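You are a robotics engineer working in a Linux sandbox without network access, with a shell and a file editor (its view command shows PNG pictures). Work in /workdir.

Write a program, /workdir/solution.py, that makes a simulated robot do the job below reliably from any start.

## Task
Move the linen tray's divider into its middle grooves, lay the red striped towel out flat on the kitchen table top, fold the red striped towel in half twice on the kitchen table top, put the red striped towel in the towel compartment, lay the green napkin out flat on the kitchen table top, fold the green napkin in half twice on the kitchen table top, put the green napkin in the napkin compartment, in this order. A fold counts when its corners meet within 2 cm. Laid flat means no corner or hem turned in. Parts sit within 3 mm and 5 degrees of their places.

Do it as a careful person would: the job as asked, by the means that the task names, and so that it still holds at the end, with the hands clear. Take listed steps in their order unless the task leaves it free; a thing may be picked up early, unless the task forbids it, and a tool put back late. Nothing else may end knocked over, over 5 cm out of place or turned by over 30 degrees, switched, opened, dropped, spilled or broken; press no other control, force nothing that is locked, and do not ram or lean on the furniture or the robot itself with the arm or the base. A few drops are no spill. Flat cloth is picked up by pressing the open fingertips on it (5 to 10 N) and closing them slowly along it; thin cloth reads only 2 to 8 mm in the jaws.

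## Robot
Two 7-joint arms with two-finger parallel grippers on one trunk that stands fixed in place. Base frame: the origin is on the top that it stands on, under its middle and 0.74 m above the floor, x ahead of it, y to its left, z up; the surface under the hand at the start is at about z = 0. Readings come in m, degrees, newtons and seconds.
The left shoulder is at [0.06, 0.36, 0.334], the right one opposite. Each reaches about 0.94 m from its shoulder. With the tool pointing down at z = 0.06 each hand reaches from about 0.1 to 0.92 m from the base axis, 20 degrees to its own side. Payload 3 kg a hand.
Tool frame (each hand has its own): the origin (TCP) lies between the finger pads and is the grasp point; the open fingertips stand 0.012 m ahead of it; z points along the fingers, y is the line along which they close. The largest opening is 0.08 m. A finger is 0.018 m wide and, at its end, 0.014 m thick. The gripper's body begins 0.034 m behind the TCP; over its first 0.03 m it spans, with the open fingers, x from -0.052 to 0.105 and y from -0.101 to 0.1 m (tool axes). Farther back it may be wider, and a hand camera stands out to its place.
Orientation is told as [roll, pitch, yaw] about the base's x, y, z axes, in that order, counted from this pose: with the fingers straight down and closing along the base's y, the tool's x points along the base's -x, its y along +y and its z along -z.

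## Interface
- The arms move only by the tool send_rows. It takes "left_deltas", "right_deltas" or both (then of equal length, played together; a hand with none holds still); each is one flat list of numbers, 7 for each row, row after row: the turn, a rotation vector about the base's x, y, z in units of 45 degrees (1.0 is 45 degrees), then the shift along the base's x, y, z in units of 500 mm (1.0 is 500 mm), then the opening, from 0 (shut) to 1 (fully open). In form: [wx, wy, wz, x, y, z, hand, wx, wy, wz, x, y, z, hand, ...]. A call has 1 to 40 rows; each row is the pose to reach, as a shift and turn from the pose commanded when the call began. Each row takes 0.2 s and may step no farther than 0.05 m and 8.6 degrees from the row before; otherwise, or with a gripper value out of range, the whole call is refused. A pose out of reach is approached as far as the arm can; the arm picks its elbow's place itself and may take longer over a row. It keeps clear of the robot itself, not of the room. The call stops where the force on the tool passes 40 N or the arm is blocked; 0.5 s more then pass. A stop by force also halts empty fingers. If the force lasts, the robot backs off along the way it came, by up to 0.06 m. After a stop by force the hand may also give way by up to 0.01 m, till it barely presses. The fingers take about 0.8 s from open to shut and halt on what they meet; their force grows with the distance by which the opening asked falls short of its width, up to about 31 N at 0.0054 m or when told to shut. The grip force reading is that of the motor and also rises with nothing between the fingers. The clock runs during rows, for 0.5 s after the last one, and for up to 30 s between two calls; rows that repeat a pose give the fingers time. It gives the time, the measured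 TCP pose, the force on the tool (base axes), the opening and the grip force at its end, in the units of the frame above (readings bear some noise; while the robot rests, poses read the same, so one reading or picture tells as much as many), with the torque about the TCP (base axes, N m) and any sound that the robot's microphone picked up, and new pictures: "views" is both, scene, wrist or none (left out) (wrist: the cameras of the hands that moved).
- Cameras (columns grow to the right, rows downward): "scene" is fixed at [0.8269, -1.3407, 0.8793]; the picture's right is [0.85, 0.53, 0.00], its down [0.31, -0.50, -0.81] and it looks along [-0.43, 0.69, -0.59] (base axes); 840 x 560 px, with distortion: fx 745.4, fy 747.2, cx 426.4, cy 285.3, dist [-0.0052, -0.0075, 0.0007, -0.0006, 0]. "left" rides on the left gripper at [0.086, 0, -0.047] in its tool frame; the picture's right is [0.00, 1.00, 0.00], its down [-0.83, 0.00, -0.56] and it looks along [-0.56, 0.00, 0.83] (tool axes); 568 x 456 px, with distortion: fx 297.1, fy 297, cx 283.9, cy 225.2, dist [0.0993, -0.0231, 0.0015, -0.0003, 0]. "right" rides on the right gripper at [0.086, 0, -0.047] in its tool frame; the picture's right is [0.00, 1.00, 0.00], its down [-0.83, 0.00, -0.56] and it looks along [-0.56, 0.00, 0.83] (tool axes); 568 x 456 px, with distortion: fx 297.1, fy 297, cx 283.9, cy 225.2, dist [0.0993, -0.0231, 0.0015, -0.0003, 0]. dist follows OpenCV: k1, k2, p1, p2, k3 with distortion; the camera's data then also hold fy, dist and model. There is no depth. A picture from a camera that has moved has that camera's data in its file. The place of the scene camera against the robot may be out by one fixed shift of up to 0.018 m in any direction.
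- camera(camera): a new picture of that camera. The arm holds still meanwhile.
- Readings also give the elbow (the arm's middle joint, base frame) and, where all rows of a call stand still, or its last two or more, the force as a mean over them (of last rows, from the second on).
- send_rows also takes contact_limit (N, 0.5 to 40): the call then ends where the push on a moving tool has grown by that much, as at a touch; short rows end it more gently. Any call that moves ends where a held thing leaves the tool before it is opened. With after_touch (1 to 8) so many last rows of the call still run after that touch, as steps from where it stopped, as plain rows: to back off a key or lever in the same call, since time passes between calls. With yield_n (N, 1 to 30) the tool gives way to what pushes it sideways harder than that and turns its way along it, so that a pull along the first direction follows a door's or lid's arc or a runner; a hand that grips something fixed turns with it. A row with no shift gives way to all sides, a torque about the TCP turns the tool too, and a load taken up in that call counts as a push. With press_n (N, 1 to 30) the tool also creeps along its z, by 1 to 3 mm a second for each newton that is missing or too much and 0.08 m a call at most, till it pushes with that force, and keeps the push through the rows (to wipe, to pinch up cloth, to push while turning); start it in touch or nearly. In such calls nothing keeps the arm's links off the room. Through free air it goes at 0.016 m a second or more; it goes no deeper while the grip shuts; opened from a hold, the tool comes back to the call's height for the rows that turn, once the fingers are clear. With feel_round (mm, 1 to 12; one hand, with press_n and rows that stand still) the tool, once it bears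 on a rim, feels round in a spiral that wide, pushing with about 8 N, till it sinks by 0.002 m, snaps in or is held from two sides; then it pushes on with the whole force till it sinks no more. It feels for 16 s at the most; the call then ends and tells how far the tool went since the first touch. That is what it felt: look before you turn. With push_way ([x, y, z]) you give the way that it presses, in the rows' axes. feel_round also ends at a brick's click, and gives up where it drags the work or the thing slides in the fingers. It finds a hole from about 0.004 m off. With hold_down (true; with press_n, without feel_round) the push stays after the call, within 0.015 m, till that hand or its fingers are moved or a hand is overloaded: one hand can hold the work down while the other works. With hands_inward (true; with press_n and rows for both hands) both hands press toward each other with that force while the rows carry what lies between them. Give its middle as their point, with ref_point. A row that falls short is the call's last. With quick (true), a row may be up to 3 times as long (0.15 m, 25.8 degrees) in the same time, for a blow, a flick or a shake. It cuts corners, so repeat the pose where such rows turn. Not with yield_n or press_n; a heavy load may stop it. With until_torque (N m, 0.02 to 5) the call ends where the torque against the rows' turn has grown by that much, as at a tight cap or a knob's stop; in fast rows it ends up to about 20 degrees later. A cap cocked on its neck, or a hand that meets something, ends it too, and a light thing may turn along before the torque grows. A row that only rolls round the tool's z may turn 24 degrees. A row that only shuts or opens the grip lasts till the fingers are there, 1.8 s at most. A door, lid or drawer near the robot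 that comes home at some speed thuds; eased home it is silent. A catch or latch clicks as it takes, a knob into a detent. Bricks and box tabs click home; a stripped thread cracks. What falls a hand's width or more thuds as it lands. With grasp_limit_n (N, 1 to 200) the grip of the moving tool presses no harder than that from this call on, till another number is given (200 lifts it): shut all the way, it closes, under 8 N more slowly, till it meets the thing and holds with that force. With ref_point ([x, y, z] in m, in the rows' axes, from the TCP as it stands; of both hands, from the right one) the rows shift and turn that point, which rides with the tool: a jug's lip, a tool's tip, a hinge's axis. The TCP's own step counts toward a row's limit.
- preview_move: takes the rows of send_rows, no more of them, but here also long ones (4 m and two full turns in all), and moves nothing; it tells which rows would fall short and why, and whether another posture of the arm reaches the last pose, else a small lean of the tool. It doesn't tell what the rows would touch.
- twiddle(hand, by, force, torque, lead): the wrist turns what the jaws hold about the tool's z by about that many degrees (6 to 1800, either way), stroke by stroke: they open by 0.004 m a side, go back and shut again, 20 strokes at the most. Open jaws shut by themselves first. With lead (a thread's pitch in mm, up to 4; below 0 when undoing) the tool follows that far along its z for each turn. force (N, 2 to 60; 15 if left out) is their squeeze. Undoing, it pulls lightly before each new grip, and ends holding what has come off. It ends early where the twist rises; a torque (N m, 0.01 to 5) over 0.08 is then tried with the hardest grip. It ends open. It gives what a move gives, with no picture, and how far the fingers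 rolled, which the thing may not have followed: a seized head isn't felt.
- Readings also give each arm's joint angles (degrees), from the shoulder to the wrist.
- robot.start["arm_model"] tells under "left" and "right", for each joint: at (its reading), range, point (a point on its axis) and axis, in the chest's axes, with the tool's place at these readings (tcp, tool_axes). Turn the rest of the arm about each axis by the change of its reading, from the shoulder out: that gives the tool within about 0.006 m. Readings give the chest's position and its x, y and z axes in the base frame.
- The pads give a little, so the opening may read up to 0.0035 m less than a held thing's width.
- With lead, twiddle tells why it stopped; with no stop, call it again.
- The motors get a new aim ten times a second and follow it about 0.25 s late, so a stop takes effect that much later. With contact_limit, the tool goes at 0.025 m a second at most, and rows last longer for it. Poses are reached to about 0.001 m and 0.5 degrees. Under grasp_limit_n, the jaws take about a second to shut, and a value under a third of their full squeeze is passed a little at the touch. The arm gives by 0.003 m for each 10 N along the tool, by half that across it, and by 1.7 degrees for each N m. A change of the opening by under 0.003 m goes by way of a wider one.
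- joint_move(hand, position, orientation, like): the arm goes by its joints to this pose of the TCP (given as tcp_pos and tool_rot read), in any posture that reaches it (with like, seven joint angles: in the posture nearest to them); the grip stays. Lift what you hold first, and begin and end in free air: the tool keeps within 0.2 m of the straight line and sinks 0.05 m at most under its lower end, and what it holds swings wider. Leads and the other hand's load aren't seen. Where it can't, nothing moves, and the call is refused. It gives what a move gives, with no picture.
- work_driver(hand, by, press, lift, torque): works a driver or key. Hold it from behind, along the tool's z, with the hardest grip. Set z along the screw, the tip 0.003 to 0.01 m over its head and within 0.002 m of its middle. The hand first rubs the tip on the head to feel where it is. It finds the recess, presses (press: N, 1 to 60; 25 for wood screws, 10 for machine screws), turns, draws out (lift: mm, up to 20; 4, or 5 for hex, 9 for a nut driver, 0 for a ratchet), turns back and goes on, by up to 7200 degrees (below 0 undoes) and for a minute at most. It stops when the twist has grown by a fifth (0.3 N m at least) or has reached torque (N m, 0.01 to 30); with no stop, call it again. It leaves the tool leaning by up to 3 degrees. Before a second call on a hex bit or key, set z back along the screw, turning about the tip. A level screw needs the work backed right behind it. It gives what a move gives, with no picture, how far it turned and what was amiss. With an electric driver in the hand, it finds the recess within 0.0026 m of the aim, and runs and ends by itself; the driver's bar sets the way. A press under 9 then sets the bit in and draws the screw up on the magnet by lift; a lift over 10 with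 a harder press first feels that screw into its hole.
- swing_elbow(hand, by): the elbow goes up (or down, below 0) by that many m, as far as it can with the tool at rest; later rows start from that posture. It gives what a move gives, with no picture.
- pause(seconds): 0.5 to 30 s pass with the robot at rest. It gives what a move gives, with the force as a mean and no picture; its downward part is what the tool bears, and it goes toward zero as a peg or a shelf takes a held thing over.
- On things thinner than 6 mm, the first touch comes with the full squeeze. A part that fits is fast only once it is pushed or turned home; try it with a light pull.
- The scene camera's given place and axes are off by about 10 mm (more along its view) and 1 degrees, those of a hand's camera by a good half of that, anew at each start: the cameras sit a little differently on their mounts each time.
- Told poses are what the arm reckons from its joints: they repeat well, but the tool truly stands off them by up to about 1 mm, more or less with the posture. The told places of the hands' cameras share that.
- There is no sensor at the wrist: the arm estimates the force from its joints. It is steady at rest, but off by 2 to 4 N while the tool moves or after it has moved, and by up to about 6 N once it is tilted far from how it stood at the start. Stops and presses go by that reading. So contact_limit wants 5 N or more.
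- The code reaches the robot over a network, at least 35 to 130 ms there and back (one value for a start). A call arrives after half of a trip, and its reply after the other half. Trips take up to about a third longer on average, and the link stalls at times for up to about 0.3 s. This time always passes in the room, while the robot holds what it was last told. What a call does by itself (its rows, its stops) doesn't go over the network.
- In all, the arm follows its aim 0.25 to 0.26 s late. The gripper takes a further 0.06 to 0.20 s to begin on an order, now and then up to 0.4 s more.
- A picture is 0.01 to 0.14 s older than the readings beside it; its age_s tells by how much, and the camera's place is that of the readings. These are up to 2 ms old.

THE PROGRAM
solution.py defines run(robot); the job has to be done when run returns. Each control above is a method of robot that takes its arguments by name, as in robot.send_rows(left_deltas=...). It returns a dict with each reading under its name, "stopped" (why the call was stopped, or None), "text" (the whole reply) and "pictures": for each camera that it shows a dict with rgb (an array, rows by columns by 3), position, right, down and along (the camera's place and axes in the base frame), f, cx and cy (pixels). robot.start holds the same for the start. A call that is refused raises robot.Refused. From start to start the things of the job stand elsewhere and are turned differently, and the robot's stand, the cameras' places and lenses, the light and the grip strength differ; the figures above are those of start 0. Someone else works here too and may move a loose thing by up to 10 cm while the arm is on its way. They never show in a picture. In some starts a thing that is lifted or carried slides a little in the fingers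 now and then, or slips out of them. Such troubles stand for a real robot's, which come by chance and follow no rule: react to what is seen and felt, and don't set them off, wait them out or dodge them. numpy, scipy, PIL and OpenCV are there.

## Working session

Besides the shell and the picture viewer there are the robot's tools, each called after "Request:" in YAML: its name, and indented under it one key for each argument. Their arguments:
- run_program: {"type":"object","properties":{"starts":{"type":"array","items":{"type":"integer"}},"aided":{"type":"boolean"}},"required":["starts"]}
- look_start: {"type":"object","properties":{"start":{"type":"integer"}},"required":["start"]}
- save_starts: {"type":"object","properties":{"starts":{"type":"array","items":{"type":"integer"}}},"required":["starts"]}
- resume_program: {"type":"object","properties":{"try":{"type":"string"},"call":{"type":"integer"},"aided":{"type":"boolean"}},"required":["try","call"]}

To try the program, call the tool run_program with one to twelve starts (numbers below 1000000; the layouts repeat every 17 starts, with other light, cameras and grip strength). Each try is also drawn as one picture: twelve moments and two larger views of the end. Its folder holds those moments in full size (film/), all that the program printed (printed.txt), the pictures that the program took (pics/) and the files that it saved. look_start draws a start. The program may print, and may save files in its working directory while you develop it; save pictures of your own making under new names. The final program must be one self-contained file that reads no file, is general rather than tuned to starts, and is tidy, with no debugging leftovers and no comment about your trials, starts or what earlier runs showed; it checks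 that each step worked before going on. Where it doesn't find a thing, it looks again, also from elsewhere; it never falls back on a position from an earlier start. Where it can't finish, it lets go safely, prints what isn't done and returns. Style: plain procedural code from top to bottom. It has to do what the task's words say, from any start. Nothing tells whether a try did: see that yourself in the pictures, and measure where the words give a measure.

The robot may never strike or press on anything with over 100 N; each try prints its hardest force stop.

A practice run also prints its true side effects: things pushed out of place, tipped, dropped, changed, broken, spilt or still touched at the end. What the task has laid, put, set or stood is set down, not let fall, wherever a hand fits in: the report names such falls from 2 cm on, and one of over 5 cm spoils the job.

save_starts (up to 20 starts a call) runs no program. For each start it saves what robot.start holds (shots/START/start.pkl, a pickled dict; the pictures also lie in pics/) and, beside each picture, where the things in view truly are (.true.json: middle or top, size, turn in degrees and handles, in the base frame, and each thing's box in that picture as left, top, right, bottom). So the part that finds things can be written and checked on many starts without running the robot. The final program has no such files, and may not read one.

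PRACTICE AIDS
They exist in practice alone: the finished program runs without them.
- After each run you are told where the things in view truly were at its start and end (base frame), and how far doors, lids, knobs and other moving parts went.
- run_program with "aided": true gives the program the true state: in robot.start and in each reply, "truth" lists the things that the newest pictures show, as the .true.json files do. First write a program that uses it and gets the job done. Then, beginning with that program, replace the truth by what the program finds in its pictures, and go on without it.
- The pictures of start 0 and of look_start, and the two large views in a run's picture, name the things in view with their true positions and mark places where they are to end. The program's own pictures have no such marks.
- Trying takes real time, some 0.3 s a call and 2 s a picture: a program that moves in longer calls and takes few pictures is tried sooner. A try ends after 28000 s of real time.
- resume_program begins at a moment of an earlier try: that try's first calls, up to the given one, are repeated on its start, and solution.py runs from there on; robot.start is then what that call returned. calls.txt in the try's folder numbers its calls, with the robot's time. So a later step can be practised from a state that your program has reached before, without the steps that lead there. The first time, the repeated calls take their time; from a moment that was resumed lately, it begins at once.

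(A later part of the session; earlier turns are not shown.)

```bash
cd /workdir; cat src/e_spread.py
```

```text
# ---------------------------------------------------------------- laying a cloth out

SIZE = {'towel': (0.43, 0.315), 'napkin': (0.322, 0.322)}
INSET = 0.02  # how far from an edge's end a hand takes it
TILT = 8  # by how much hands that work abreast lean toward each other


def hem_beside(shape, index, side, distance):
    """The outline's point at a distance from one of its points, the way into the cloth there, and how crooked it is."""
    line = shape['outline']
    steps = side * np.arange(int(distance / MM) - 25, int(distance / MM) + 16)
    middle, direction, scatter = line_through(line[(index + steps) % len(line)])
    stray = abs((line[index] - middle) @ across(direction))
    return line[(index + steps[25]) % len(line)], side * across(direction), scatter / 0.002 + stray / 0.012


def striped_along(shape, points, along):
    """At what share of the places the towel's stripes, which follow its long hems, run in a direction."""
    turn = wrap(lookup(shape, shape['stripes'], points) - heading(along), 180)
    return np.mean(lookup(shape, shape['mask'], points) & (np.abs(turn) < 20))


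def crosswise(shape, points, along):
    """At what share of the places the cloth shows that no long hem of its top layer runs in a direction."""
    return 0 if shape['stripes'] is None else 1 - striped_along(shape, points, along)


def corner_grips(shape, corners):
    """Ways to take a cloth at a corner, each as its flaw, the point of the edge, the way into the cloth and the hand's yaw.

    A hem is better than the very tip, which may stay curled after the pinch.
    """
    grips = []
    for corner in corners:
        edges = corner['back'], corner['ahead']
        grips.append((corner['flaw'] + 3, corner['at'], unit(sum(edges)), None))
        narrow = max(0, PINCH / np.tan(np.radians(corner['angle'])))
        for along, side in (edges, edges[::-1]) if 55 < corner['angle'] < 150 else ():
            edge, inward = corner['at'] + (0.017 + narrow) * along, unit(side - (side @ along) * along)
            flaw = corner['flaw'] + narrow / 0.03 + 0.7 * crosswise(shape, edge + 0.025 * (inward + along), along)
            grips.append((flaw, edge, inward, heading(along)))
    return grips


def grips_beside(shape, corners):
    """Ways to take a cloth a little beside a corner."""
    beside = [(corner['flaw'], side, *hem_beside(shape, corner['index'], side, 0.055)) for corner in corners for side in (-1, 1)]
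    return [(flaw + crooked - 1.5, edge, inward, heading(inward) - 90 * side) for flaw, side, edge, inward, crooked in beside]


def outer_grips(shape, centre):
    """Ways to take a cloth anywhere on its outline, the farther from a centre the better."""
    grips = []
    for index in range(0, len(shape['outline']), 15):
        edge, inward, crooked = hem_beside(shape, index, 1, 0.025)
        if not lookup(shape, shape['unseen'], edge):
            grips.append((gap(edge, centre), edge, inward))
    farthest = max([distance for distance, _, _ in grips], default=0)
    return [(7 + 50 * (farthest - distance), edge, inward, None) for distance, edge, inward in grips]


def best_grip(hands, grips):
    """The hand and the pinch for the best of the grips that is in reach and has not been tried in vain."""
    for flaw, edge, inward, yaw in sorted(grips, key=lambda g: g[0]):
        for hand in hands:
            spot = pinch_at(hand, edge, inward, yaw) or pinch_at(hand, edge, inward)
            if spot and all(gap(spot[0], old) > 0.015 for old in S['tried']):
                log('edge spot', flaw, 'tip' if yaw is None else 'hem', hand, spot[0], spot[1], yaw)
                return hand, spot
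    return None, None


def pick_up(hand, cloth, shape, spot):
    """Pinch the cloth and raise it a little; returns whether it holds."""
    S['tried'].append(spot[0])
    if pinch(cloth, shape, **{hand: spot}):
        go(hand, way(tcp(hand) + 0.04 * UP), step=0.015)
        squeeze_fully(hand)
    if not holding(hand):
        let_go([hand])
    return holding(hand)


def lookout(hand):
    """From where a hand watches the cloth hang from the other one."""
    return viewpoint(at(bench() + [0.02, -0.05 + 0.4 * SIDE[hand]], 0.42), -90 * SIDE[hand], 62)


def hang_up(hand, cloth):
    """Lift the cloth by one hand and bring it over the bench; returns how far down it hangs."""
    other, height = OTHER[hand], np.hypot(*SIZE[cloth]) + 0.08
    go(other, lookout(other))
    out = away_from_shoulder(hand, 0.42)
    path = [way(at(out, 0.25)), way(at(out, height))]
    if out[1] < -0.25 and hand == 'right':
        path = [way(at(out, 0.25)), way((0.40, -0.6, height - 0.03), 0), way((0.46, -0.25, height), 30)]
    S['last seen'][cloth] = [bench()]
    go(hand, *path, way(at(bench() + [0.02, -0.05], height), -60 * SIDE[hand]), ease=5)
    squeeze_fully(hand)
    rest(1.0)
    lowest = hanging_end(picture(other, 'rough'), cloth, tcp(hand))
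    log('HANG', lowest and height - lowest, st(hand), truth(cloth)[0])
    if not holding(hand):
        raise Trouble(f'the {cloth} slipped out')
    return 0.2 if lowest is None else height - lowest


def take_far_end(hand, cloth, length, keep):
    """Lower the hanging cloth onto the bench, drawing it toward the hand's own side; the other hand pinches its far end."""
    side, other = SIDE[hand], OTHER[hand]
    x, y = bench() + [0.02, -0.035 - (0.055 if keep else 0.095) * side]
    path = [(-0.03, length + 0.03), (0.07, length - 0.04)]
    path += [(0.34, max(length - 0.26, 0.13))] if keep else [(0.22, max(length - 0.17, 0.03)), (0.235, 0.025)]
    go(hand, *[way((x, y + side * ahead, z)) for ahead, z in path], step=0.03, ease=3)
    near_end = tcp(hand)[:2]
    if not keep:
        let_go([hand])
        go(hand, way(at(near_end, 0.15)), lookout(hand))
    S['tried'] = []
    for attempt in range(3):
        go(other, viewpoint((x - 0.02, y - side * 0.14, 0.32), 75 * side, 25))
        shape = see_cloth(picture(other, 'trail'), cloth, (x - 0.2, x + 0.2, *sorted([y - side * 0.2, y + side * 0.22])))
        if shape is None or keep != holding(hand):
            break
        tip = np.min(side * shape['outline'][:, 1])
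        corners = [{**c, 'flaw': c['flaw'] + 40 * max(0, side * c['at'][1] - tip)} for c in shape['corners'] if side * c['at'][1] < tip + 0.05]
        grips = corner_grips(shape, corners) + outer_grips(shape, near_end)
        if keep and other == 'right' and cloth == 'napkin':
            grips += grips_beside(shape, corners)
        _, spot = best_grip([other], [g for g in grips if not keep or gap(g[1], near_end) > 0.22])
        if spot and pick_up(other, cloth, shape, spot):
            return
    raise Trouble(f'the far end of the {cloth} could not be taken')


def take_both_ends(hand, cloth):
    """Pass the cloth from hand to hand, each taking its lowest tip, until they hold it by opposite corners."""
    for turn in range(6):
        length = hang_up(hand, cloth)
        share = length / np.hypot(*SIZE[cloth])
        keep = share > (0.88 if cloth == 'towel' and not turn else 0.78) - 0.02 * turn
        take_far_end(hand, cloth, length, keep)
        if keep:
            return
        hand = OTHER[hand]
    raise Trouble(f'the {cloth} does not hang freely')


def pair(right, direction, span, z):
    """Waypoints for both hands, the left one a span from the right, with their cameras on the outside."""
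    return {'right': way(at(right, z), direction), 'left': way(at(right + span * toward(direction), z), direction - 180)}


def abreast(middle, direction, span, z):
    """Waypoints for both hands on either side of a middle. They lean toward each other, which keeps their wrists apart.

    Close to the right shoulder, both swing toward it.
    """
    tilt = np.interp(span, [0.13, 0.19], [14, TILT])
    right, left = [at(middle + side * span / 2 * toward(direction), z) for side in (-1, 1)]
    swings = [(swing, leaning(direction, tilt - swing) + leaning(180, 0.45 * swing)) for swing in range(0, 27, 2)]
    swing, right_lean = next((s for s in swings if reaches('right', right, s[1])), (0, least_lean('right', right, direction)))
    lean, = between([leaning(direction - 180, tilt)], [leaning(bearing('left', left), tilt + 7)], min(swing / 10, 1))
    leans = (lean + leaning(180, degrees) for degrees in range(0, 25, 2))
    left_lean = next((lean for lean in leans if reaches('left', left, lean)), least_lean('left', left, direction - 180))
    return {'right': way(right, direction, None, right_lean), 'left': way(left, direction - 180, None, left_lean)}


def held_line():
    """The middle, the direction and the length of the line from the right hand to the left."""
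    right, left = tcp('right')[:2], tcp('left')[:2]
    return (right + left) / 2, wrap(heading(left - right)), gap(right, left)


def together(*pairs, **options):
    move(**{hand: [p[hand] for p in pairs] for hand in HANDS}, **options)


def lay_diagonal(cloth):
    """Stretch the cloth between the hands and draw it in over the table's front edge; the right hand lets go."""
    front, diagonal = S['table']['front'], np.hypot(*SIZE[cloth])
    span = max(min(gap(tcp('left'), tcp('right')), 0.7 * diagonal) - 0.02, 0.24)
    together(pair(np.array([front - 0.13, 0.1]), 90, span, 0.30), ease=3)
    span = pull_taut(span, diagonal + 0.02) - 0.005
    direction = 73 if cloth == 'towel' else 62
    end = np.array([front - 0.348, S['table']['left'] - 0.38])
    together(*[pair(np.array([front + 0.05, end[1] - 0.05]), 90, span, z) for z in (0.30, 0.09)], ease=3)
    laid = pair(end, direction, span, 0.05)
    together(laid, step=0.028)
    move(right=[way(at(end, 0.02))], left=[way(laid['left'][0] - 0.02 * UP, lean=leaning(direction - 180, 12))])
    let_go(['right'])
    return end


def take_next_corner(cloth, dropped):
    """The right hand takes the corner that lies a long hem away from the one in the left hand, if that hem lies on top."""
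    length = SIZE[cloth][0]
    for attempt in range(3):
        go('right', way(at(tcp('right'), 0.15)), viewpoint(at(bench() - [0.13, 0.14], 0.42), 0, 22))
        shape = see_cloth(picture('right', 'diag'), cloth, box_round(bench(), 0.3))
        spot = next_corner(shape, length, dropped) if shape and holding('left') else None
        if spot is None:
            break
        if pinch(cloth, shape, right=spot):
            return True
        let_go(['right'])
    return False


def next_corner(shape, length, dropped):
    diagonal = unit(tcp('left')[:2] - dropped)
    held, choices = tcp('left')[:2] + 0.02 * diagonal, []
    for corner in shape['corners']:
        to_held, misfit = unit(held - corner['at']), abs(gap(held, corner['at']) / length - 0.98)
        along, side = sorted([corner['back'], corner['ahead']], key=lambda edge: -edge @ to_held)
        inward = unit(side - (side @ along) * along)
        spot = pinch_at('right', corner['at'] + INSET * along, inward, heading(inward) + 90 * np.sign(across(inward) @ along))
        covered = crosswise(shape, corner['at'] + 0.04 * inward + np.linspace(0.08, 0.26, 10)[:, None] * to_held, to_held)
        log('  corner', corner['at'], corner['flaw'], misfit, along @ to_held, covered, bool(spot))
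        if spot and covered < 0.35 and abs((corner['at'] - held) @ across(diagonal)) > 0.1 and gap(spot[0][:2], tcp('left')[:2]) > 0.2:
            choices.append((corner['flaw'] + 15 * misfit + 5 * (1 - along @ to_held), spot))
    flaw, spot = min(choices, key=lambda choice: choice[0], default=(np.inf, None))
    log('NEXT', flaw, truth(D['cloth']))
    return spot if flaw < 6 else None


def straight_edges(shape, least):
    """The straight stretches of the outline that are at least so long, counterclockwise, each as its two ends."""
    line = shape['outline']
    ends = cv2.approxPolyDP((line / MM).astype(np.float32), 11, True)[:, 0] * MM
    ends = np.sort([np.argmin(np.linalg.norm(line - p, axis=1)) for p in ends])
    edges = []
    for k, first in enumerate(ends):
        for skip in (1, 2):
            points = np.roll(line, -first, 0)[:(ends[(k + skip) % len(ends)] - first) % len(line) + 1]
            if gap(points[0], points[-1]) > least and line_through(points)[2] < 0.007:
                edges.append(points)
    return edges


def hems_on_top(shape, length):
    """Lines between two corners of the outline where a long hem of the towel lies across other layers, each with its flaw."""
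    hems = []
    for a, b in permutations([corner['at'] for corner in shape['corners']], 2) if shape['stripes'] is not None else ():
        points, along = np.linspace(a, b, 400), unit(b - a)
        inside, outside = [striped_along(shape, points[120:-40] + side * 0.03 * across(along), along) for side in (1, -1)]
        if 0.8 < gap(a, b) / length < 1.15 and inside > 0.7 and outside < 0.3:
            hems.append((1.5 + 5 * striped_along(shape, points - 0.015 * across(along), along), points))
    return hems


def hem_end(shape, hand, run, along):
    """The pinch nearest to the beginning of a hem, and its flaw."""
    flaw = min([corner['flaw'] for corner in shape['corners'] if gap(corner['at'], run[0]) < 0.015] + [2.0])
    for farther in np.arange(0, 0.075, 0.01):
        edge = run[np.argmax(np.linalg.norm(run - run[0], axis=1) > INSET * (1 if flaw < 1.5 else 1.5) + farther)]
        spot = pinch_at(hand, edge, across(along), heading(along) - 180 * (hand == 'left'), 0 if heading(along) > 45 else TILT)
        if spot:
            return spot, flaw + 30 * farther
    return None, np.inf


def open_hem(shape, cloth):
    """The best long hem on the cloth's far or right side: its flaw, whether it is the far one, and the pinches near its ends."""
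    length, hems = SIZE[cloth][0], []
    for flaw, points in [(0, edge) for edge in straight_edges(shape, 0.7 * length)] + hems_on_top(shape, length):
        _, along, scatter = line_through(points)
        share = gap(points[0], points[-1]) / length
        if not -30 < heading(along) < 155 or share > 1.15:
            continue
        (right, right_flaw), (left, left_flaw) = hem_end(shape, 'right', points, along), hem_end(shape, 'left', points[::-1], along)
        covered = crosswise(shape, points[40:-40] + 0.035 * across(along), along)
        flaw += right_flaw + left_flaw + scatter / 0.004 + 10 * abs(share - 1) + 7 * covered
        log('  hem', points[[0, -1]], share, flaw, right_flaw, left_flaw, covered)
        if flaw < 8 and gap(left[0], right[0]) > 0.16 + 0.07 * abs(along[0]):
            hems.append((flaw, heading(along) > 45, {'right': right, 'left': left}))
    hem = min(hems, key=lambda hem: hem[0] + 1.5 * (hem[1] and S['laid outward'] > 0), default=None)
    log('HEM', *(hem[:2] if hem else (np.inf, None)))
    return hem


def middle_line(cloth):
    """The y of the middle of a cloth that is laid out on the bench."""
    return S['table']['left'] - max(SIZE[cloth][0] / 2 + 0.025, 0.22)


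def hold_up(cloth):
    """Lift the cloth by both ends of a hem and pull that taut; returns the span between the hands."""
    length, depth = SIZE[cloth]
    middle, direction, span = held_line()
    span, goal = min(span, length - 2 * INSET) - 0.015, np.array([S['table']['front'] - 0.16, middle_line(cloth)])
    S['last seen'][cloth] = [bench()]
    move(step=0.02, **{hand: [leaned(hand, at(tcp(hand) + 0.008 * unit(tcp(OTHER[hand]) - tcp(hand)), 0.07), None, None, S['aim'][hand][1])]
                       for hand in HANDS})
    for hand in HANDS:
        squeeze_fully(hand)
    together(*[abreast(*between((middle, direction, span, 0.07), (goal, 90, span, depth + 0.05), share)) for share in (1 / 3, 2 / 3, 1)], ease=3)
    return pull_taut(span, length + 0.01)


def hem_at(cloth, span, x, z):
    return pair(np.array([x, middle_line(cloth) - span / 2]), 90, span, z)


def draw_in(cloth, span):
    """Lay the cloth that both hands hold by a hem by drawing it in over the table's front edge."""
    front, depth = S['table']['front'], SIZE[cloth][1]
    near = front + 0.02 - depth
    together(*[hem_at(cloth, span, front + 0.05, z) for z in (depth + 0.03, 0.08)], ease=3)
    log('hung', truth(cloth))
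    together(*[hem_at(cloth, span, x, z) for x, z in ((front - 0.06, 0.06), (near + 0.03, 0.045), (near, 0.025))], step=0.025)
    let_go(HANDS)
    S['laid outward'] = 0


def lay_outward(cloth, span):
    """Lay the cloth that both hands hold by a hem away from the robot, letting go past the table's edge, where the pinch falls open."""
    end, depth = S['table']['front'] + 0.008, SIZE[cloth][1]
    together(hem_at(cloth, span, end - depth - 0.005, depth + 0.015), ease=4)
    rest(0.5)
    picture('right', 'out'); log('OUT', st('left'), truth(cloth))
    together(*[hem_at(cloth, span, x, z) for x, z in ((end - depth + 0.06, depth - 0.03), (end - 0.02, 0.04), (end, 0.02))], step=0.022)
    let_go(HANDS)
    S['laid outward'] += 1


def lay_by_hem(cloth, shape, flaw, far, spots):
    """Lay the cloth again by an open hem. A hem with a fault is drawn in, so that it hangs free the next time."""
    if not pinch(cloth, shape, **spots):
        raise Trouble('a pinch missed')
    span = hold_up(cloth)
    faulty = span < SIZE[cloth][0] - 0.075 or flaw > 3.5 or (far and S['laid outward'] >= (1 if flaw > 2.5 else 2))
    (draw_in if faulty else lay_outward)(cloth, span)


def slide_spots(shape, cloth):
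    """For an open cloth that hangs over the table's front edge: where each hand presses on it and how far it slides."""
    fit, (length, depth), front = rectangle_of(shape), SIZE[cloth], S['table']['front']
    right, _, _, left = quad = fit['quad']
    if over_table(quad, 0.001).all() or abs(gap(right, left) - length) > 0.035 or fit['missing'][[0, 3]].max() > 0.025 or fit['stray'] > 0.03:
        return None
    along, inset, slides = unit(left - right), np.array([0.028, gap(right, left) / 2 - 0.06]), {}
    middle = (left + right) / 2
    goal = np.array([front - 0.012 - depth, np.clip(middle_line(cloth), middle[1] - 0.02, middle[1] + 0.02)])
    for hand, yaw, opening, lean in (('right', 90, 0.02, np.zeros(2)), ('left', 0, 0.05, leaning(180, 20))):
        p = middle - inset[0] * across(along) + SIDE[hand] * inset[1] * along
        q = goal + inset * [1, SIDE[hand]]
        lean = lean if hand == 'left' else least_lean(hand, at(min(p, q, key=lambda r: r[1]), PINCH_Z), yaw)
        slides[hand] = way(at(p, PINCH_Z), yaw, opening, lean), at(q - p, 0)
    return slides if all(shift[0] < 0.005 for _, shift in slides.values()) and abs(along[0]) < 0.3 else None


def slide_back(cloth, shape, slides):
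    """Press the fingertips on the cloth behind its near hem and slide it fully onto the table."""
    spots = {hand: spot for hand, (spot, _) in slides.items()}
    approach(cloth, shape, spots)
    touch_down(spots)
    goals = {hand: tcp(hand) + shift for hand, (_, shift) in slides.items()}
    for _ in range(4):
        rows = int(max(gap(tcp(hand)[:2], goals[hand][:2]) for hand in HANDS) / 0.01) + 2
        shares = np.r_[0, 0, np.linspace(0, 1, rows), 1]
        sliding = {hand: [(tcp(hand) + share * at(goals[hand] - tcp(hand), 0), *here(hand)[1:]) for share in shares] for hand in HANDS}
        if not play(sliding, press_n=6, push_way=[0, 0, -1]):
            break
    log('SLID', [s for _, s in slides.values()], st('left'), st('right'))
    lift_off(HANDS, 0.04)


def fetch(cloth, shape):
    """Bring a cloth that offers no edge to the right hand onto the bench, by a pinch anywhere on it."""
    depth = cv2.distanceTransform(shape['mask'].astype(np.uint8), cv2.DIST_L2, 5)[::12, ::12] * MM
    points = grid(shape['box'], PINCH_Z)[::12, ::12]
    for p in points[depth > 0.01][np.argsort(-depth[depth > 0.01])]:
        tray = S['tray']
        along, sideways = (p[:2] - tray['middle']) @ tray['along'], (p[:2] - tray['middle']) @ across(tray['along'])
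        if over_tray(p, 0.045):
            p = p + (TRAY_FLOOR + 0.01) * UP
            if not (0.062 < abs(along) < 0.18 and abs(sideways) < 0.08):
                continue
        for hand in HANDS:
            for yaw in heading(tray['along']) + np.array([0, 180, 90, -90]):
                yaw = easy_yaw(hand, p, yaw)
                if over_table(p, 0.03) and can_press(hand, p, yaw, (0, 0)) and all(gap(p, old) > 0.02 for old in S['tried']):
                    S['tried'].append(p)
                    log('FETCH', hand, p, yaw)
                    station(**{hand: way(at(p, 0.25), yaw, PINCH)})
                    if pinch(cloth, shape, **{hand: way(p, yaw, PINCH, (0, 0))}):
                        go(hand, way(tcp(hand) + 0.04 * UP), step=0.015)
                    set_down(cloth)
                    return
    S['tried'] = []


def unfurl(cloth, shape):
    """Take a heap up, find two neighbouring corners of it and lay it out by them."""
    hand, spot = best_grip(['right', 'left'] if shape['middle'][1] > -0.1 else ['right'],
                           corner_grips(shape, shape['corners']) + outer_grips(shape, shape['middle']))
    if spot is None:
        return fetch(cloth, shape)
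    if shape['middle'][1] > -0.25:
        station(**{OTHER[hand]: lookout(OTHER[hand]), hand: way(at(bench() + [0, 0.1 if hand == 'left' else -0.35], 0.26), spot[1], spot[3])})
    if pick_up(hand, cloth, shape, spot):
        take_both_ends(hand, cloth)
        S['tried'] = []
        if take_next_corner(cloth, lay_diagonal(cloth)):
            draw_in(cloth, hold_up(cloth))
        else:
            let_go(['left'])


def set_down(cloth):
    """Bring whatever the hands still hold down on the bench and open them."""
    holders = sorted((hand for hand in HANDS if holding(hand)), key=lambda hand: tcp(hand)[2])
    low = all(tcp(hand)[2] < 0.04 and over_table(tcp(hand), -0.03) and not over_tray(tcp(hand)) for hand in holders)
    carrier = None if low else holders[-1]
    idle = [hand for hand in HANDS if hand != carrier and S['aim'][hand][2] < 0.02]
    if idle:
        let_go(idle, 0.03)
    if not carrier and gap(tcp('left'), tcp('right')) < 0.25:
        part_hands()
    if carrier:
        rise([OTHER[carrier]], 0.2)
        go(OTHER[carrier], PARKED[OTHER[carrier]])
        S['last seen'][cloth] = [bench()]
        go(carrier, way(at(tcp(carrier), 0.25)), way(at(tcp(carrier), 0.55)), way(at(bench() + [0.02, 0.04], 0.55), -60 * SIDE[carrier]),
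           way(at(bench() + [0.02, 0.04], 0.4)), way(at(bench() + [0, -0.12], 0.025)), ease=3)
        let_go([carrier])
```

```bash
cd /workdir; cat src/f_fold.py src/z_dev.py
```

```text
# ---------------------------------------------------------------- folding and putting away

BOTH_LAYERS = {'towel': 0.0035, 'napkin': 0.0028}  # the least that the jaws read on four thicknesses of cloth
JAMMED = 0.009  # from this reading on, cloth stands crosswise in the jaws


def folds_shown(shape, cloth):
    """0 for a cloth that lies flat and square to the table, 1 or 2 for one neatly folded so often, else None."""
    fit, (length, depth) = rectangle_of(shape), SIZE[cloth]
    log('RECT', fit['quad'], fit['missing'], fit['stray'], fit['length'], fit['depth'], shape['area'], truth(cloth))
    if shape['cut'] or fit['missing'].max() > 0.012 or fit['stray'] > 0.012:
        return None
    for folds, size in enumerate([(length, depth), (length / 2, depth), (length / 2, depth / 2)]):
        misfit = np.array(size) - [fit['length'], fit['depth']]
        if misfit.min() > -0.012 and misfit.max() < 0.009 + 0.003 * folds and over_table(fit['quad'], -0.012 if folds else -0.004).all():
            return folds
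    return None


def spots_abreast(right, left, opening):
    """The pinches at two places, closing across the line between them; None if they are out of reach."""
    ways = abreast((right + left) / 2, wrap(heading(left - right)), gap(right, left), PINCH_Z)
    ways = {hand: (*w[:3], opening) for hand, w in ways.items()}
    return ways if all(can_press(hand, *w[:3], -6) and over_table(w[0], 0.003) for hand, w in ways.items()) else None


def crease_spots(shape, folds):
    """The pinches at both ends of the next crease: the first one runs along x, the second along y."""
    quad = np.roll(rectangle_of(shape)['quad'], 1 - folds, 0)
    right, left = (quad[0] + quad[1]) / 2, (quad[2] + quad[3]) / 2
    along, insets = unit(left - right), (0.018, 0.008) if folds else (0.015, 0.015)
    shift = -0.002 * across(along)
    return spots_abreast(right + shift + insets[0] * along, left + shift - insets[1] * along, PINCH)


def smooth_corners(shape):
    """Stroke the corners outward and press them flat: a pinch leaves them curled, and a fold would tuck them under."""
    quad = rectangle_of(shape)['quad']
    for corners in (quad[[1, 2]], quad[[0, 3]]):
        strokes = {}
        for hand, corner in zip(('right', 'left'), corners):
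            inward, yaw = at(np.sign(shape['middle'] - corner), 0), -90 * SIDE[hand]
            p = at(corner, PINCH_Z) + 0.008 * inward
            leans = [least_lean(hand, p, yaw) + leaning(bearing(hand, p), -degrees) for degrees in range(0, 25, 3)]
            lean = next((lean for lean in leans if can_press(hand, p, yaw, lean, 4)), leans[0])
            strokes[hand] = [way(p + back * inward + height * UP, yaw, 0.004, lean) for back, height in ((0.035, 0.05), (0.035, 0.009), (0, 0.005))]
        move(**{hand: stroke[:1] for hand, stroke in strokes.items()})
        move(step=0.015, **{hand: stroke[1:] for hand, stroke in strokes.items()})
        play({hand: [here(hand)] * 7 for hand in HANDS}, press_n=6, push_way=[0, 0, -1])
        log('  pressed', st('left'), st('right'), truth(D['cloth'])[0])
        lift_off(HANDS, 0.045)


def take_both_layers(cloth, spots):
    """Take a folded cloth by its middle line. At the open edge a pinch would only get the upper layer.

    So the left hand pinches both layers up at the folded edge; the right one closes loosely on that ridge and runs it out.
    """
    p, yaw, _, opening = spots['left']
    press_shut({'left': way(p, yaw, opening, leaning(yaw, 16))}, 10)
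    end, yaw = spots['right'][:2]
    z, lean, along = tcp('left')[2] + 0.002, leaning(yaw, 18), unit(tcp('left')[:2] - end[:2])
    regrip(['left'])
    if not holding('left'):
        raise Trouble('a pinch missed')
    start = tcp('left')[:2] - 0.105 * along
    go('right', way(at(start, z + 0.025), lean=lean), way(at(start, z + 0.004), lean=lean), step=0.025)
    go('right', way(at(start, z), lean=lean))
    picture('right', 'ridge')
    go('right', way(at(start - 0.0075 * along, z), opening=0.008, lean=lean), way(at(start - 0.009 * along, z), lean=lean), step=0.001)
    log('ZIP', jaws('right'), truth(D['cloth'])[0])
    for _ in range(4):  # the loosely held ridge may be taken for a thing that leaves the jaws, which ends the rows
        if not play(plan({'right': [way(at(end, z), lean=lean)]}, 0.008, 0)):
            break
    grip(['right'], 0)
    squeeze_fully('right')
    picture('right', 'two'); log('TWO', jaws('right'), jaws('left'), truth(D['cloth'])[0])
    if not BOTH_LAYERS[cloth] < jaws('right') < JAMMED:
        raise Trouble('the fingers did not get both layers')


def check_hold(cloth):
    if not all(holding(hand) for hand in HANDS):
        raise Trouble(f'the {cloth} is not in both hands')


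def leave_crease():
    """Open both hands a little and take them away, the left one first."""
    play({hand: [here(hand, 0.02)] * 2 for hand in HANDS})
    move(step=0.015, **{hand: [way(tcp(hand) + 0.035 * UP, lean=S['aim'][hand][1])] for hand in HANDS})
    part_hands()


def part_hands():
    go('left', way(tcp('left') + [0.01, 0.08, 0.1], lean=S['aim']['left'][1]))


def fold(cloth, shape, folds):
    """Lift the cloth by both ends of its middle line, so that its halves fall together, and draw it down on the table again.

    The first fold is drawn leftward, grazing the table at first; the second in over the table's front edge.
    """
    spots = crease_spots(shape, folds)
    if folds:
        approach(cloth, shape, spots)
        take_both_layers(cloth, spots)
    else:
        smooth_corners(shape)
        approach(cloth, shape, spots)
        log('SMOOTH', truth(cloth)[0])
        press_shut(spots)
        regrip(HANDS)
    check_hold(cloth)
    middle, direction, span = held_line()
    half, front, rim = SIZE[cloth][folds] / 2, S['table']['front'], S['tray']['middle'][1] + TRAY_WIDTH / 2
    if folds:
        y, out = rim + 0.138 + span / 2, front + 0.038
        lifted = [((max(middle[0], front - 0.15), y - 0.01), half + 0.03), ((out, y - 0.015), half + 0.03)]
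        laid = [((out, y - 0.015), half - 0.055), ((front - 0.05, y), 0.07), ((front - 0.09, y), 0.045), ((front - 0.14, y), 0.03)]
    else:
        x, end = front - 0.161, rim + 0.114 + half
        lifted = [((x, middle[1] - 0.05), half - 0.02), ((x, middle[1] - 0.1), half + 0.03), ((x, rim + 0.033), half + 0.025)]
        laid = [((x, rim + 0.046), half + 0.004), ((x, rim + 0.112), half - 0.012), ((x, rim + 0.152), half - 0.035), ((x, end - 0.035), 0.04), ((x, end), 0.02)]
    S['last seen'][cloth] = [bench()]
    together(abreast(middle, direction, span, 0.05), *[abreast(p, 90 * folds, span, z) for p, z in lifted], step=0.025, ease=3)
    rest(0.5)
    picture('right', 'hung'); picture('left', 'hung'); log('FOLD hung', st('left'), st('right'), truth(cloth)[0])
    check_hold(cloth)
    together(*[abreast(p, 90 * folds, span, z) for p, z in laid], step=0.02)
    picture('left', 'laid'); log('FOLD laid', st('left'), st('right'), truth(cloth)[0])
    leave_crease()


def carry_spots(shape):
    """The pinches at both ends of the second crease, with the near fingers beside the cloth."""
    quad = rectangle_of(shape)['quad']
    along = unit(quad[3] - quad[0])
    right, left = quad[[0, 3]] - 0.012 * across(along)
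    return spots_abreast(right + 0.021 * along, left - 0.013 * along, 0.04)


def put_away(cloth, shape):
    """Take the folded cloth by its crease and draw it into its compartment over that one's far side."""
    find_tray()
    station(left=view_of('left', bench(), 0.3))
    spots, tray, far = carry_spots(shape), S['tray'], S['half'][cloth] > 0
    approach(cloth, shape, spots)
    inward = -across(unit(spots['left'][0] - spots['right'][0]))
    press_shut(spots, 8, 5, at(0.018 * inward, 0))
    regrip(HANDS)
    picture('left', 'plow'); log('PLOW', jaws('left'), jaws('right'), truth(cloth)[0])
    if not holding('left') or jaws('right') < BOTH_LAYERS[cloth]:
        raise Trouble('a pinch missed')
    middle, direction, span = held_line()
    length = SIZE[cloth][1] / 2
    side, top, end = (TRAY_LENGTH / 2, TRAY_RIM, (-0.165, 0.054)) if far else (0.0, DIVIDER_TOP, (-0.156, 0.046))
    sideways = 0.0 if far else TRAY_WIDTH / 2 - TRAY_WALL - 0.026 - span / 2
    path = [(0.02, length + 0.11), (0.02, length + top - 0.035), (-0.06, length + top - 0.055), (end[0] + 0.04, top + 0.015), end,
            (end[0] + 0.006, end[1] + 0.03)]
    path = [abreast(in_tray(tray, side + along, sideways, 0.0)[:2], heading(tray['along']) + 90, span, z) for along, z in path]
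    S['last seen'][cloth] = [tray['middle']]
    together(abreast(middle + 0.01 * inward, direction, span, 0.05), abreast(middle + 0.06 * inward, 90, span, length + 0.11), path[0], step=0.028, ease=3)
    rest(0.5)
    picture('left', 'carry'); log('CARRY', st('left'), st('right'), truth(cloth)[0])
    check_hold(cloth)
    together(*path[1:-1], step=0.018)
    picture('left', 'put'); log('PUT', st('left'), st('right'), truth(cloth)[0])
    play({hand: [here(hand, 0.018)] * 2 for hand in HANDS})
    together(path[-1], path[2], step=0.025)
    part_hands()


def stowed(cloth):
    """Whether the cloth lies neatly folded in its compartment."""
    pic = find_tray()
    middle = in_tray(S['tray'], S['half'][cloth] * 0.103, 0.0, 0.0)
    shape = see_cloth(pic, cloth, box_round(middle, 0.15), TRAY_FLOOR + 0.005)
    log('STOWED', truth(cloth))
    return shape is not None and (folds_shown(shape, cloth) == 2 or D['lenient'])


def spread(cloth, shape):
    """The next step toward laying the cloth flat."""
    slides = slide_spots(shape, cloth) if not S['slid'] else None
    S['slid'] = bool(slides)
    if slides:
        return slide_back(cloth, shape, slides)
    hem = open_hem(shape, cloth) if S['passes'] < 6 and shape['area'] > (0.55 if S['passes'] else 0.36) * np.prod(SIZE[cloth]) else None
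    S['passes'] = S['passes'] + 1 if hem else 0
    if hem:
        lay_by_hem(cloth, shape, *hem)
    else:
        unfurl(cloth, shape)


def do_cloth(cloth):
    """Look at the cloth and do its next step, until it lies in its compartment. A spoilt step is done afresh."""
    S.update({'tried': [], 'laid outward': 0, 'passes': 0, 'slid': False})
    folded = snags = 0
    for attempt in range(60):
        if S['now']['clock'] > D['until']: return
        try:
            shape = find(cloth)
            folds = folds_shown(shape, cloth) if snags < 3 else None
            log('STATE', folds, folded, S['passes'], truth(cloth)[1])
            folds = dev_lenient(shape, cloth, folds, folded, S['passes']) if snags < 3 else None
            if folds == folded == 2 and carry_spots(shape):
                put_away(cloth, shape)
                if stowed(cloth):
                    return
            elif folds in (0, 1) and folds <= folded and crease_spots(shape, folds):
                folded, S['passes'] = folds + 1, 0
                fold(cloth, shape, folds)
            else:
                folded = 0
                spread(cloth, shape)
            snags = 0
        except Trouble as trouble:
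            log('TROUBLE', trouble, st('left'), st('right'))
            snags += 1
            recover(cloth)
    raise Trouble(f'the {cloth} is not folded and put away')


def recover(cloth):
    for attempt in range(3):
        try:
            return set_down(cloth)
        except Trouble as trouble:
            log('TROUBLE in set_down', trouble, st('left'), st('right'))
    grip(HANDS, PINCH)


def run(robot):
    S.update({'robot': robot, 'now': {k: v for k, v in robot.start.items() if k != 'pictures'}, 'aim': {}, 'wood': {},
              'mount': {hand: np.zeros(6) for hand in HANDS}, 'last seen': {'towel': [], 'napkin': []}})
    for hand in HANDS:
        read_aim(hand, 0, WIDE)
    dev_start(robot)
    try:
        survey()
        set_divider()
        do_cloth(D['cloth'])
        D['cloth'] = 'towel' if D['cloth'] == 'napkin' else 'napkin'
        do_cloth(D['cloth'])
    except Exception:
        log(traceback.format_exc())


import time, pickle, traceback
D = {'t0': time.time(), 'n': 0, 'calls': 0, 'truth': None, 'lane': 0}
def log(*a):
    def plain(x):
        if isinstance(x, (np.ndarray, float, np.floating)): return np.round(x, 4).tolist()
        if isinstance(x, (list, tuple)): return [plain(y) for y in x]
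        if isinstance(x, dict): return {k: plain(y) for k, y in x.items()}
        return x
    t = ' '.join(str(plain(x)) for x in a)
    if D.get('quiet'): return
    with open('log.txt', 'a') as f: f.write(f"[{time.time()-D['t0']:.0f}s {S['now']['clock']:.1f} c{D['calls']}] {t}\n")
def st(h):
    L = S['now']
    return f"{h[0].upper()} {np.round(L[h+'_tcp_pos'],3).tolist()} {[int(x) for x in L[h+'_tool_rot']]} F{[int(x) for x in L[h+'_contact_force']]} w{L[h+'_gripper_width']} g{L[h+'_grasp_force']:.0f} q{[int(x) for x in L[h+'_joint angles']]}"
def dev_call(reply):
    D['calls'] += 1
    if S['now']['clock'] > D['until'] + 45: raise SystemError('dev clock cap')
    if reply.get('truth'): D['truth'] = reply['truth']
def dev_save(pic, tag):
    D['n'] += 1
    png = cv2.imencode('.png', pic['rgb'][:, :, ::-1])[1]
    keep = {k: v for k, v in S.items() if k not in ('robot', 'now')}
    pickle.dump({'pic': {**pic, 'rgb': None}, 'png': png, 'truth': D['truth'], 'S': keep, 'calls': D['calls'],
                 'now': {k: v for k, v in S['now'].items() if k not in ('arm_model', 'truth')}}, open(f"s{D['n']:03d}_{pic['hand']}_{tag}.pkl", 'wb'))
def truth(cloth):
    for t in D['truth'] or []:
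        if cloth in t['name'] and 'own_corners' in t: return np.array(t['own_corners']), t['lies_open']
    return np.zeros((4, 3)), None
LAYOUTS = [0.3734, 0.3442, 0.3581, 0.4321, 0.4224, 0.4454, 0.4293, 0.3984, 0.3761, 0.4456, 0.3932, 0.3126, 0.3457, 0.4309, 0.3882, 0.3931, 0.3596]
LAYOUTZ = [0.3248, 0.306, 0.3199, 0.3388, 0.314, 0.3119, 0.3562, 0.2675, 0.283, 0.3378, 0.2905, 0.3486, 0.3541, 0.3414, 0.2712, 0.261, 0.2641]
D.update(cloth='towel', lenient=True, until=760, dry=False, inset=0.009, near=0.105, low=0.03, end=0); D['raise'] = 0
def layout(robot):
    p = robot.start['right_tcp_pos']
    return int(np.argmin(np.hypot(np.array(LAYOUTS) - p[0], np.array(LAYOUTZ) - p[2])))
def dev_lenient(shape, cloth, folds, folded, laid):
    if folds is not None or not D['lenient']: return folds
    fit, (L, W) = rectangle_of(shape), SIZE[cloth]
    size = [(L, W), (L / 2, W), (L / 2, W / 2)][folded]
    near = np.abs(np.array(size) - [fit['length'], fit['depth']]).max() < (0.03 if folded else 0.014) and fit['missing'].max() < 0.025 and over_table(fit['quad'], -0.012).all()
    if near and (folded or laid >= 4):
        log('LENIENT', folded)
        return folded
def dev_start(robot):
    k = layout(robot); j = k // 2
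    D.update(lane=k, cloth=['towel', 'napkin'][k % 2], inset=[0.009, 0.006][j in (1, 4)], near=[0.105, 0.097][j in (2, 3)], end=[0, 20][j % 2])
    D['raise'] = [0, 0.008][j in (0, 3, 4)]
    log('lane', {x: D[x] for x in ('lane', 'cloth', 'inset', 'near', 'end', 'raise')})
def dev_rect(x0, x1, y0, y1):
    q = np.array([(x0, y0), (x1, y0), (x1, y1), (x0, y1)])
    return {'outline': evenly(np.concatenate([a + np.linspace(0, 1, 200)[:, None] * (b - a) for a, b in zip(q, np.roll(q, -1, 0))]))}
def dev_dry():
    g = globals(); cloth = D['cloth']; L, W = SIZE[cloth]; y = middle_line(cloth); part = D['lane'] // 2
    g.update(holding=lambda h: S['aim'][h][2] == 0, still_there=lambda *a: True, squeeze_fully=lambda h: None, get_both_layers=lambda s: None,
             picture=(lambda f: lambda h, t='': f(h, t) if t in ('tray', 'div') else None)(picture))
    look = lambda: station(left=viewpoint(at(bench() + [0.085, -0.015], 0.46), 0, 0), right=BESIDE_BENCH)
    look()
    if part == 0: fold(cloth, dev_rect(0.603 - W, 0.603, y - L / 2, y + L / 2), 0)
    if part == 1: fold(cloth, dev_rect(0.593 - W, 0.593, 0.155, 0.155 + L / 2), 1)
    if part == 2:
        S['half'] = {'towel': 1, 'napkin': -1}; g.update(jaws=lambda h: max(S['now'][h + '_gripper_width'], 0.003)); g.update(find_tray=lambda: None)
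        put_away(cloth, dev_rect(0.585 - W / 2, 0.585, 0.153, 0.153 + L / 2))
    look(); log('DONE')
```

```bash
cd /workdir/dev; cat k3.py; cat kin.py | head -80; cat ed.py; cat ../build.sh; cat s.py r.py
```

```text
# offline check of fold / put_away waypoints: reach, headroom, arm gap
import o,kin,numpy as np,sys
from o import *
G=o.__dict__
def show(ws):
    out=[];qs={}
    for h,w in ws.items():
        yaw=w[1] if w[1] is not None else S['aim'][h][0]
        q,e=kin.ik(h,w[0],tool_axes(yaw,w[2])); qs[h]=q
        out.append(f"{h[0]}{np.round(w[0]*1000).astype(int).tolist()} {'' if reaches(h,w[0],w[2]) else 'REACH '}{'' if e<2 else 'ERR '}ln{np.round(np.degrees(w[2])).astype(int).tolist()} hr{headroom(w[0],yaw,w[2])*1000:.0f} q4 {q[3]:.0f} q7 {q[6]:.0f}")
        S['now'][h+'_tcp_pos']=w[0]; S['aim'][h]=(yaw,w[2],0)
    a=kin.gap(qs['left'],qs['right']); print('  ',*out,f"gap {a[0]*1000:.0f}{a[1][0]}{a[2][0]}")
nop=lambda *a,**k:None
G.update(approach=lambda c,s,sp:show(sp),press_shut=nop,take_both_layers=nop,check_hold=nop,rest=nop,picture=nop,leave_crease=nop,st=nop,find_tray=nop,station=nop,play=nop,part_hands=nop,jaws=lambda h:0.004,
  together=lambda *ps,**k:[show(p) for p in ps])
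S.update({'now':{},'aim':{},'last seen':{},'half':{'towel':1,'napkin':-1}})
for cloth in SIZE:
    L,W=SIZE[cloth]; y=middle_line(cloth); print(cloth,'f1')
    fold(cloth,dev_rect(0.603-W,0.603,y-L/2,y+L/2),0); print('f2')
    fold(cloth,dev_rect(0.593-W,0.593,0.155,0.155+L/2),1); print('put')
    put_away(cloth,dev_rect(0.585-W/2,0.585,0.153,0.153+L/2))
import numpy as np, pickle
from scipy.spatial.transform import Rotation as Rot
from scipy.optimize import least_squares
M = pickle.load(open('/workdir/shots/0/start.pkl','rb'))['arm_model']
R0 = np.diag([-1.0, 1.0, -1.0])
def rot(roll=0, pitch=0, yaw=0): return Rot.from_euler('xyz', [roll, pitch, yaw], degrees=True).as_matrix() @ R0
def lean(R, d, a):
    ax = np.array([np.sin(np.radians(d)), -np.cos(np.radians(d)), 0])
    return Rot.from_rotvec(ax * np.radians(a)).as_matrix() @ R
def rodr(a, t):
    K = np.array([[0,-a[2],a[1]],[a[2],0,-a[0]],[-a[1],a[0],0]])
    return np.eye(3)+np.sin(t)*K+(1-np.cos(t))*K@K
def fk(h, q):
    m = M[h]; R = np.eye(3); t = np.array([0,0,0.334]); P=[]; A=[]
    for i in range(7):
        a = np.array(m['axis'][i]); a=a/np.linalg.norm(a); p = np.array(m['point'][i])
        P.append(R@p+t); A.append(R@a)
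        Ri = rodr(a, np.radians(q[i]-m['at'][i]))
        t = t + R@(p - Ri@p); R = R@Ri
    return R@np.array(m['tcp'])+t, R@np.array(m['tool_axes']).T, np.array(P), np.array(A)
def ik(h, p, R, q0=None, w3=0.02):
    lo, hi = np.array(M[h]['range']).T
    if q0 is None:
        az = np.degrees(np.arctan2(p[1]-(0.36 if h=='left' else -0.36), p[0]-0.06)); s = -1 if h=='left' else 1
        yaw = Rot.from_matrix(R@R0).as_euler('xyz',degrees=True)[2]
        q7 = (s*(az-yaw)+225)%360-225
        q0 = np.array([s*az, 10, 0, 120, 0, 50, q7])
    q0 = np.clip(q0, lo+1, hi-1)
    def f(q):
        pp, RR, _, _ = fk(h, q)
        return np.r_[(pp-p)*1000, np.degrees(Rot.from_matrix(RR@R.T).as_rotvec())*3, w3*(q-q0)]
    r = least_squares(f, q0, bounds=(lo, hi))
    return r.x, np.linalg.norm(r.fun[:6])
def caps(h, q):
    p, R, P, A = fk(h, q); x,y,z = R.T
    sh, j3, el, wr = P[0], P[2], P[3], P[4]
    f = A[4]*np.sign(A[4]@(wr-el)); back = wr - f*0.384
    return [('base', sh-[0,0,0.33], sh, 0.07), ('sh', sh-A[1]*0.06, sh+A[1]*0.06, 0.065), ('upper', sh, j3, 0.06), ('el', el-A[3]*0.06, el+A[3]*0.06, 0.06),
            ('fore', back+f*0.04, wr, 0.058), ('wr', wr-A[5]*0.05, wr+A[5]*0.05, 0.052), ('l7', p-z*0.265, p-z*0.11, 0.046),
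            ('hand', p-z*0.065-y*0.072, p-z*0.065+y*0.072, 0.033), ('cam', p-z*0.06-x*0.035, p-z*0.055+x*0.09, 0.02), ('fing', p, p-z*0.04, 0.015)]
def segd(a,b,c,d):
    s = np.linspace(0,1,15)[:,None]
    return np.linalg.norm((a+s*(b-a))[:,None]-(c+s*(d-c))[None],axis=2).min()
def gap(ql, qr):
    return min((round(segd(a[1],a[2],b[1],b[2])-a[3]-b[3],3), a[0], b[0]) for a in caps('left',ql) for b in caps('right',qr))
def back(h,q): return min(min(c[1][0],c[2][0])-c[3] for c in caps(h,q))
def test(L, Rr):
    out=''
    if L: ql,el = ik('left', np.array(L[0]), L[1]); out+=f'L err {el:.0f} q {np.round(ql)} back {back("left",ql):.2f} '
    if Rr: qr,er = ik('right', np.array(Rr[0]), Rr[1]); out+=f'R err {er:.0f} q {np.round(qr)} back {back("right",qr):.2f} '
    if L and Rr: out+=str(gap(ql,qr))
    print(out)
if __name__=='__main__':
    print(back('right',[-41.1, -51.0, -21.3, 168.1, -21.0, 55.4, 31.4]), back('right',[-40.7, -54.5, -18.9, 170.0, -19.9, 57.5, 33.2]), back('right',M['right']['at']))
    print(gap([94.2, -84.8, -58.2, 135.6, -64.4, 121.6, 22.1],[10.2, 16.1, 54.1, 98.3, -40.4, 14.4, 30.0]))
    print(fk('right',[10.2, 16.1, 54.1, 98.3, -40.4, 14.4, 30.0])[0])
    for r in [0.24,0.26,0.28,0.3,0.34,0.38]:
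        for z in [0.014,0.1,0.2,0.3,0.4,0.55]:
            print(r,z,end=' '); test(([0.06+r*0.9,0.36+r*0.436,z],rot(0,0,-90)),None)
class F:
    def __init__(s,name): s.p='/workdir/src/'+name; s.t=open(s.p).read()
    def sub(s,a,b):
        assert s.t.count(a)==1,(s.t.count(a),a)
        s.t=s.t.replace(a,b); return s
    def span(s,a,b,new):
        i=s.t.index(a); j=s.t.index(b,i) if b else len(s.t)
        s.t=s.t[:i]+new+s.t[j:]; return s
    def __enter__(s): return s
    def __exit__(s,e,*a):
        if e is None: open(s.p,'w').write(s.t)
#!/bin/bash
cd /workdir; cat src/[a-z]_*.py > solution.py; python3 -c "import ast;ast.parse(open('solution.py').read())" && python3 -m pyflakes solution.py 2>/dev/null; wc -l solution.py
import re,sys
# compact story: s.py run starts
run=sys.argv[1]
for k in sys.argv[2].split(','):
    t=open(f'/workdir/runs/{int(run):03d}_start{k}/log.txt').read()
    t=re.sub(r'\n(?!\[\d+s )',' ',t); t=re.sub(r'\s{2,}',' ',t); t=t.replace('np.float64','').replace(', ',',')
    out=[]
    for l in t.split('\n'):
        m=re.match(r'\[\d+s (\d+)\.\d c(\d+)\] +(.*)',l)
        if not m: continue
        c,n,b=m.groups(); w=b.split(' ')
        f=lambda x:x.replace('0.','.')
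        if w[0]=='lane': out.append(re.sub("[{}']",'',b[5:])[:90]+'\n ')
        elif w[0]=='SEAT': out.append('seat:'+w[-1])
        elif w[0]=='PINCH': out.append(w[2]+re.search(r' w(\S+)',b).group(1).replace('0.00','').replace('0.0','X') if w[1]=='ok' else w[2]+'miss')
        elif w[0]=='STATE': out.append(f'\n  {c}s[{w[1][0]} {w[-1]}]')
        elif w[0]=='HANG': out.append('hang'+f(w[1][:5]))
        elif w[0] in('HEM','NEXT'): out.append(w[0].lower()+w[1][:3]+({'True':'far','False':'near'}.get(w[2],'') if w[0]=='HEM' else ''))
        elif w[0]=='edge' and w[1]=='spot': out.append('e'+w[2][:3])
        elif w[0]=='TAUT': out.append('T'+f(w[1][:5]))
        elif w[0]=='TROUBLE': out.append('!'+re.sub(r' [LR] \[.*','',b[8:])[:70]+'!')
        elif w[0]=='!!' and 'as much as' not in b: out.append('('+('reach:'+re.sub(r'.*can: ','',b)[:60] if 'out of reach' in b else '40N' if 'at 40 N' in b else b[3:75])+')')
        elif w[0]=='Traceback': out.append('TB '+b[-50:])
        elif w[0] in('FOLD','TWO','PLOW','CARRY','PUT','STOWED','FETCH','RESHUT','hung','OUT','SLID'): out.append(w[0] if w[0]!='RESHUT' else '*')
        elif w[0].isupper() and w[0] not in('RECT','SPAN'): out.append(f(b[:40]))
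    L=' '.join(out).split('\n'); o2=[]; prev=None
    for l in L:
        key=re.sub(r'[\d.]+','',l)
        if key==prev and '!' in l: o2[-1]+='+'
        elif l.strip(): o2.append(l.replace('stopped in row','row').replace('the arm was blocked (arm near the other','BLOCKED').replace('the arm would meet','meet').replace('the held thing left the tool','LEFT TOOL'))
        prev=key
    print('==',k,'\n'.join(o2))
import re,sys,numpy as np
# r.py RUN lanes : every RECT with folded size, with the true corner gaps
run=sys.argv[1]
for k in sys.argv[2].split(','):
    t=open(f'/workdir/runs/{int(run):03d}_start{k}/log.txt').read()
    t=re.sub(r'\n(?!\[\d+s )',' ',t); L=t.split('\n'); prev=''
    def arr(s): return np.array(eval(re.findall(r'\[\[[^\[\]]*\], \[[^\[\]]*\], \[[^\[\]]*\], \[[^\[\]]*\]\]',s)[-1]))
    for i,l in enumerate(L):
        w=l.split('] ',1)[-1].split(' ')[0]
        if w=='RECT' and prev in('FOLD','STOWED'):
            m=re.search(r'\]\] (\[[^\]]*\]) (\S+) (\S+) (\S+) (\S+)',l); a=arr(l); d=np.linalg.norm(a[:,None]-a[None],axis=2)
            two=float(m.group(4))<0.24; g=d.max() if two else (d+np.eye(4)).min(1).max()
            q=np.array(eval(re.findall(r'\[\[.*?\]\]',l)[0]))
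            print(k,l.split(' ')[1],'STOW ' if prev=='STOWED' else 'fold2' if two else 'fold1','gap %2d'%(g*1000),'miss',np.round(np.array(eval(m.group(1)))*1000).astype(int),'stray %d len %d dep %d'%tuple(1000*float(m.group(j)) for j in (2,3,4)),'x %d..%d y %d..%d'%tuple(1000*v for v in (q[:,0].min(),q[:,0].max(),q[:,1].min(),q[:,1].max())), ' '.join('(%d %d %d)'%tuple(np.round(p*1000)) for p in a), next((x.split('] ',1)[1][:10] for x in L[i+1:i+2]),''))
        if w in('FOLD','STOWED','RECT'): prev=w
```

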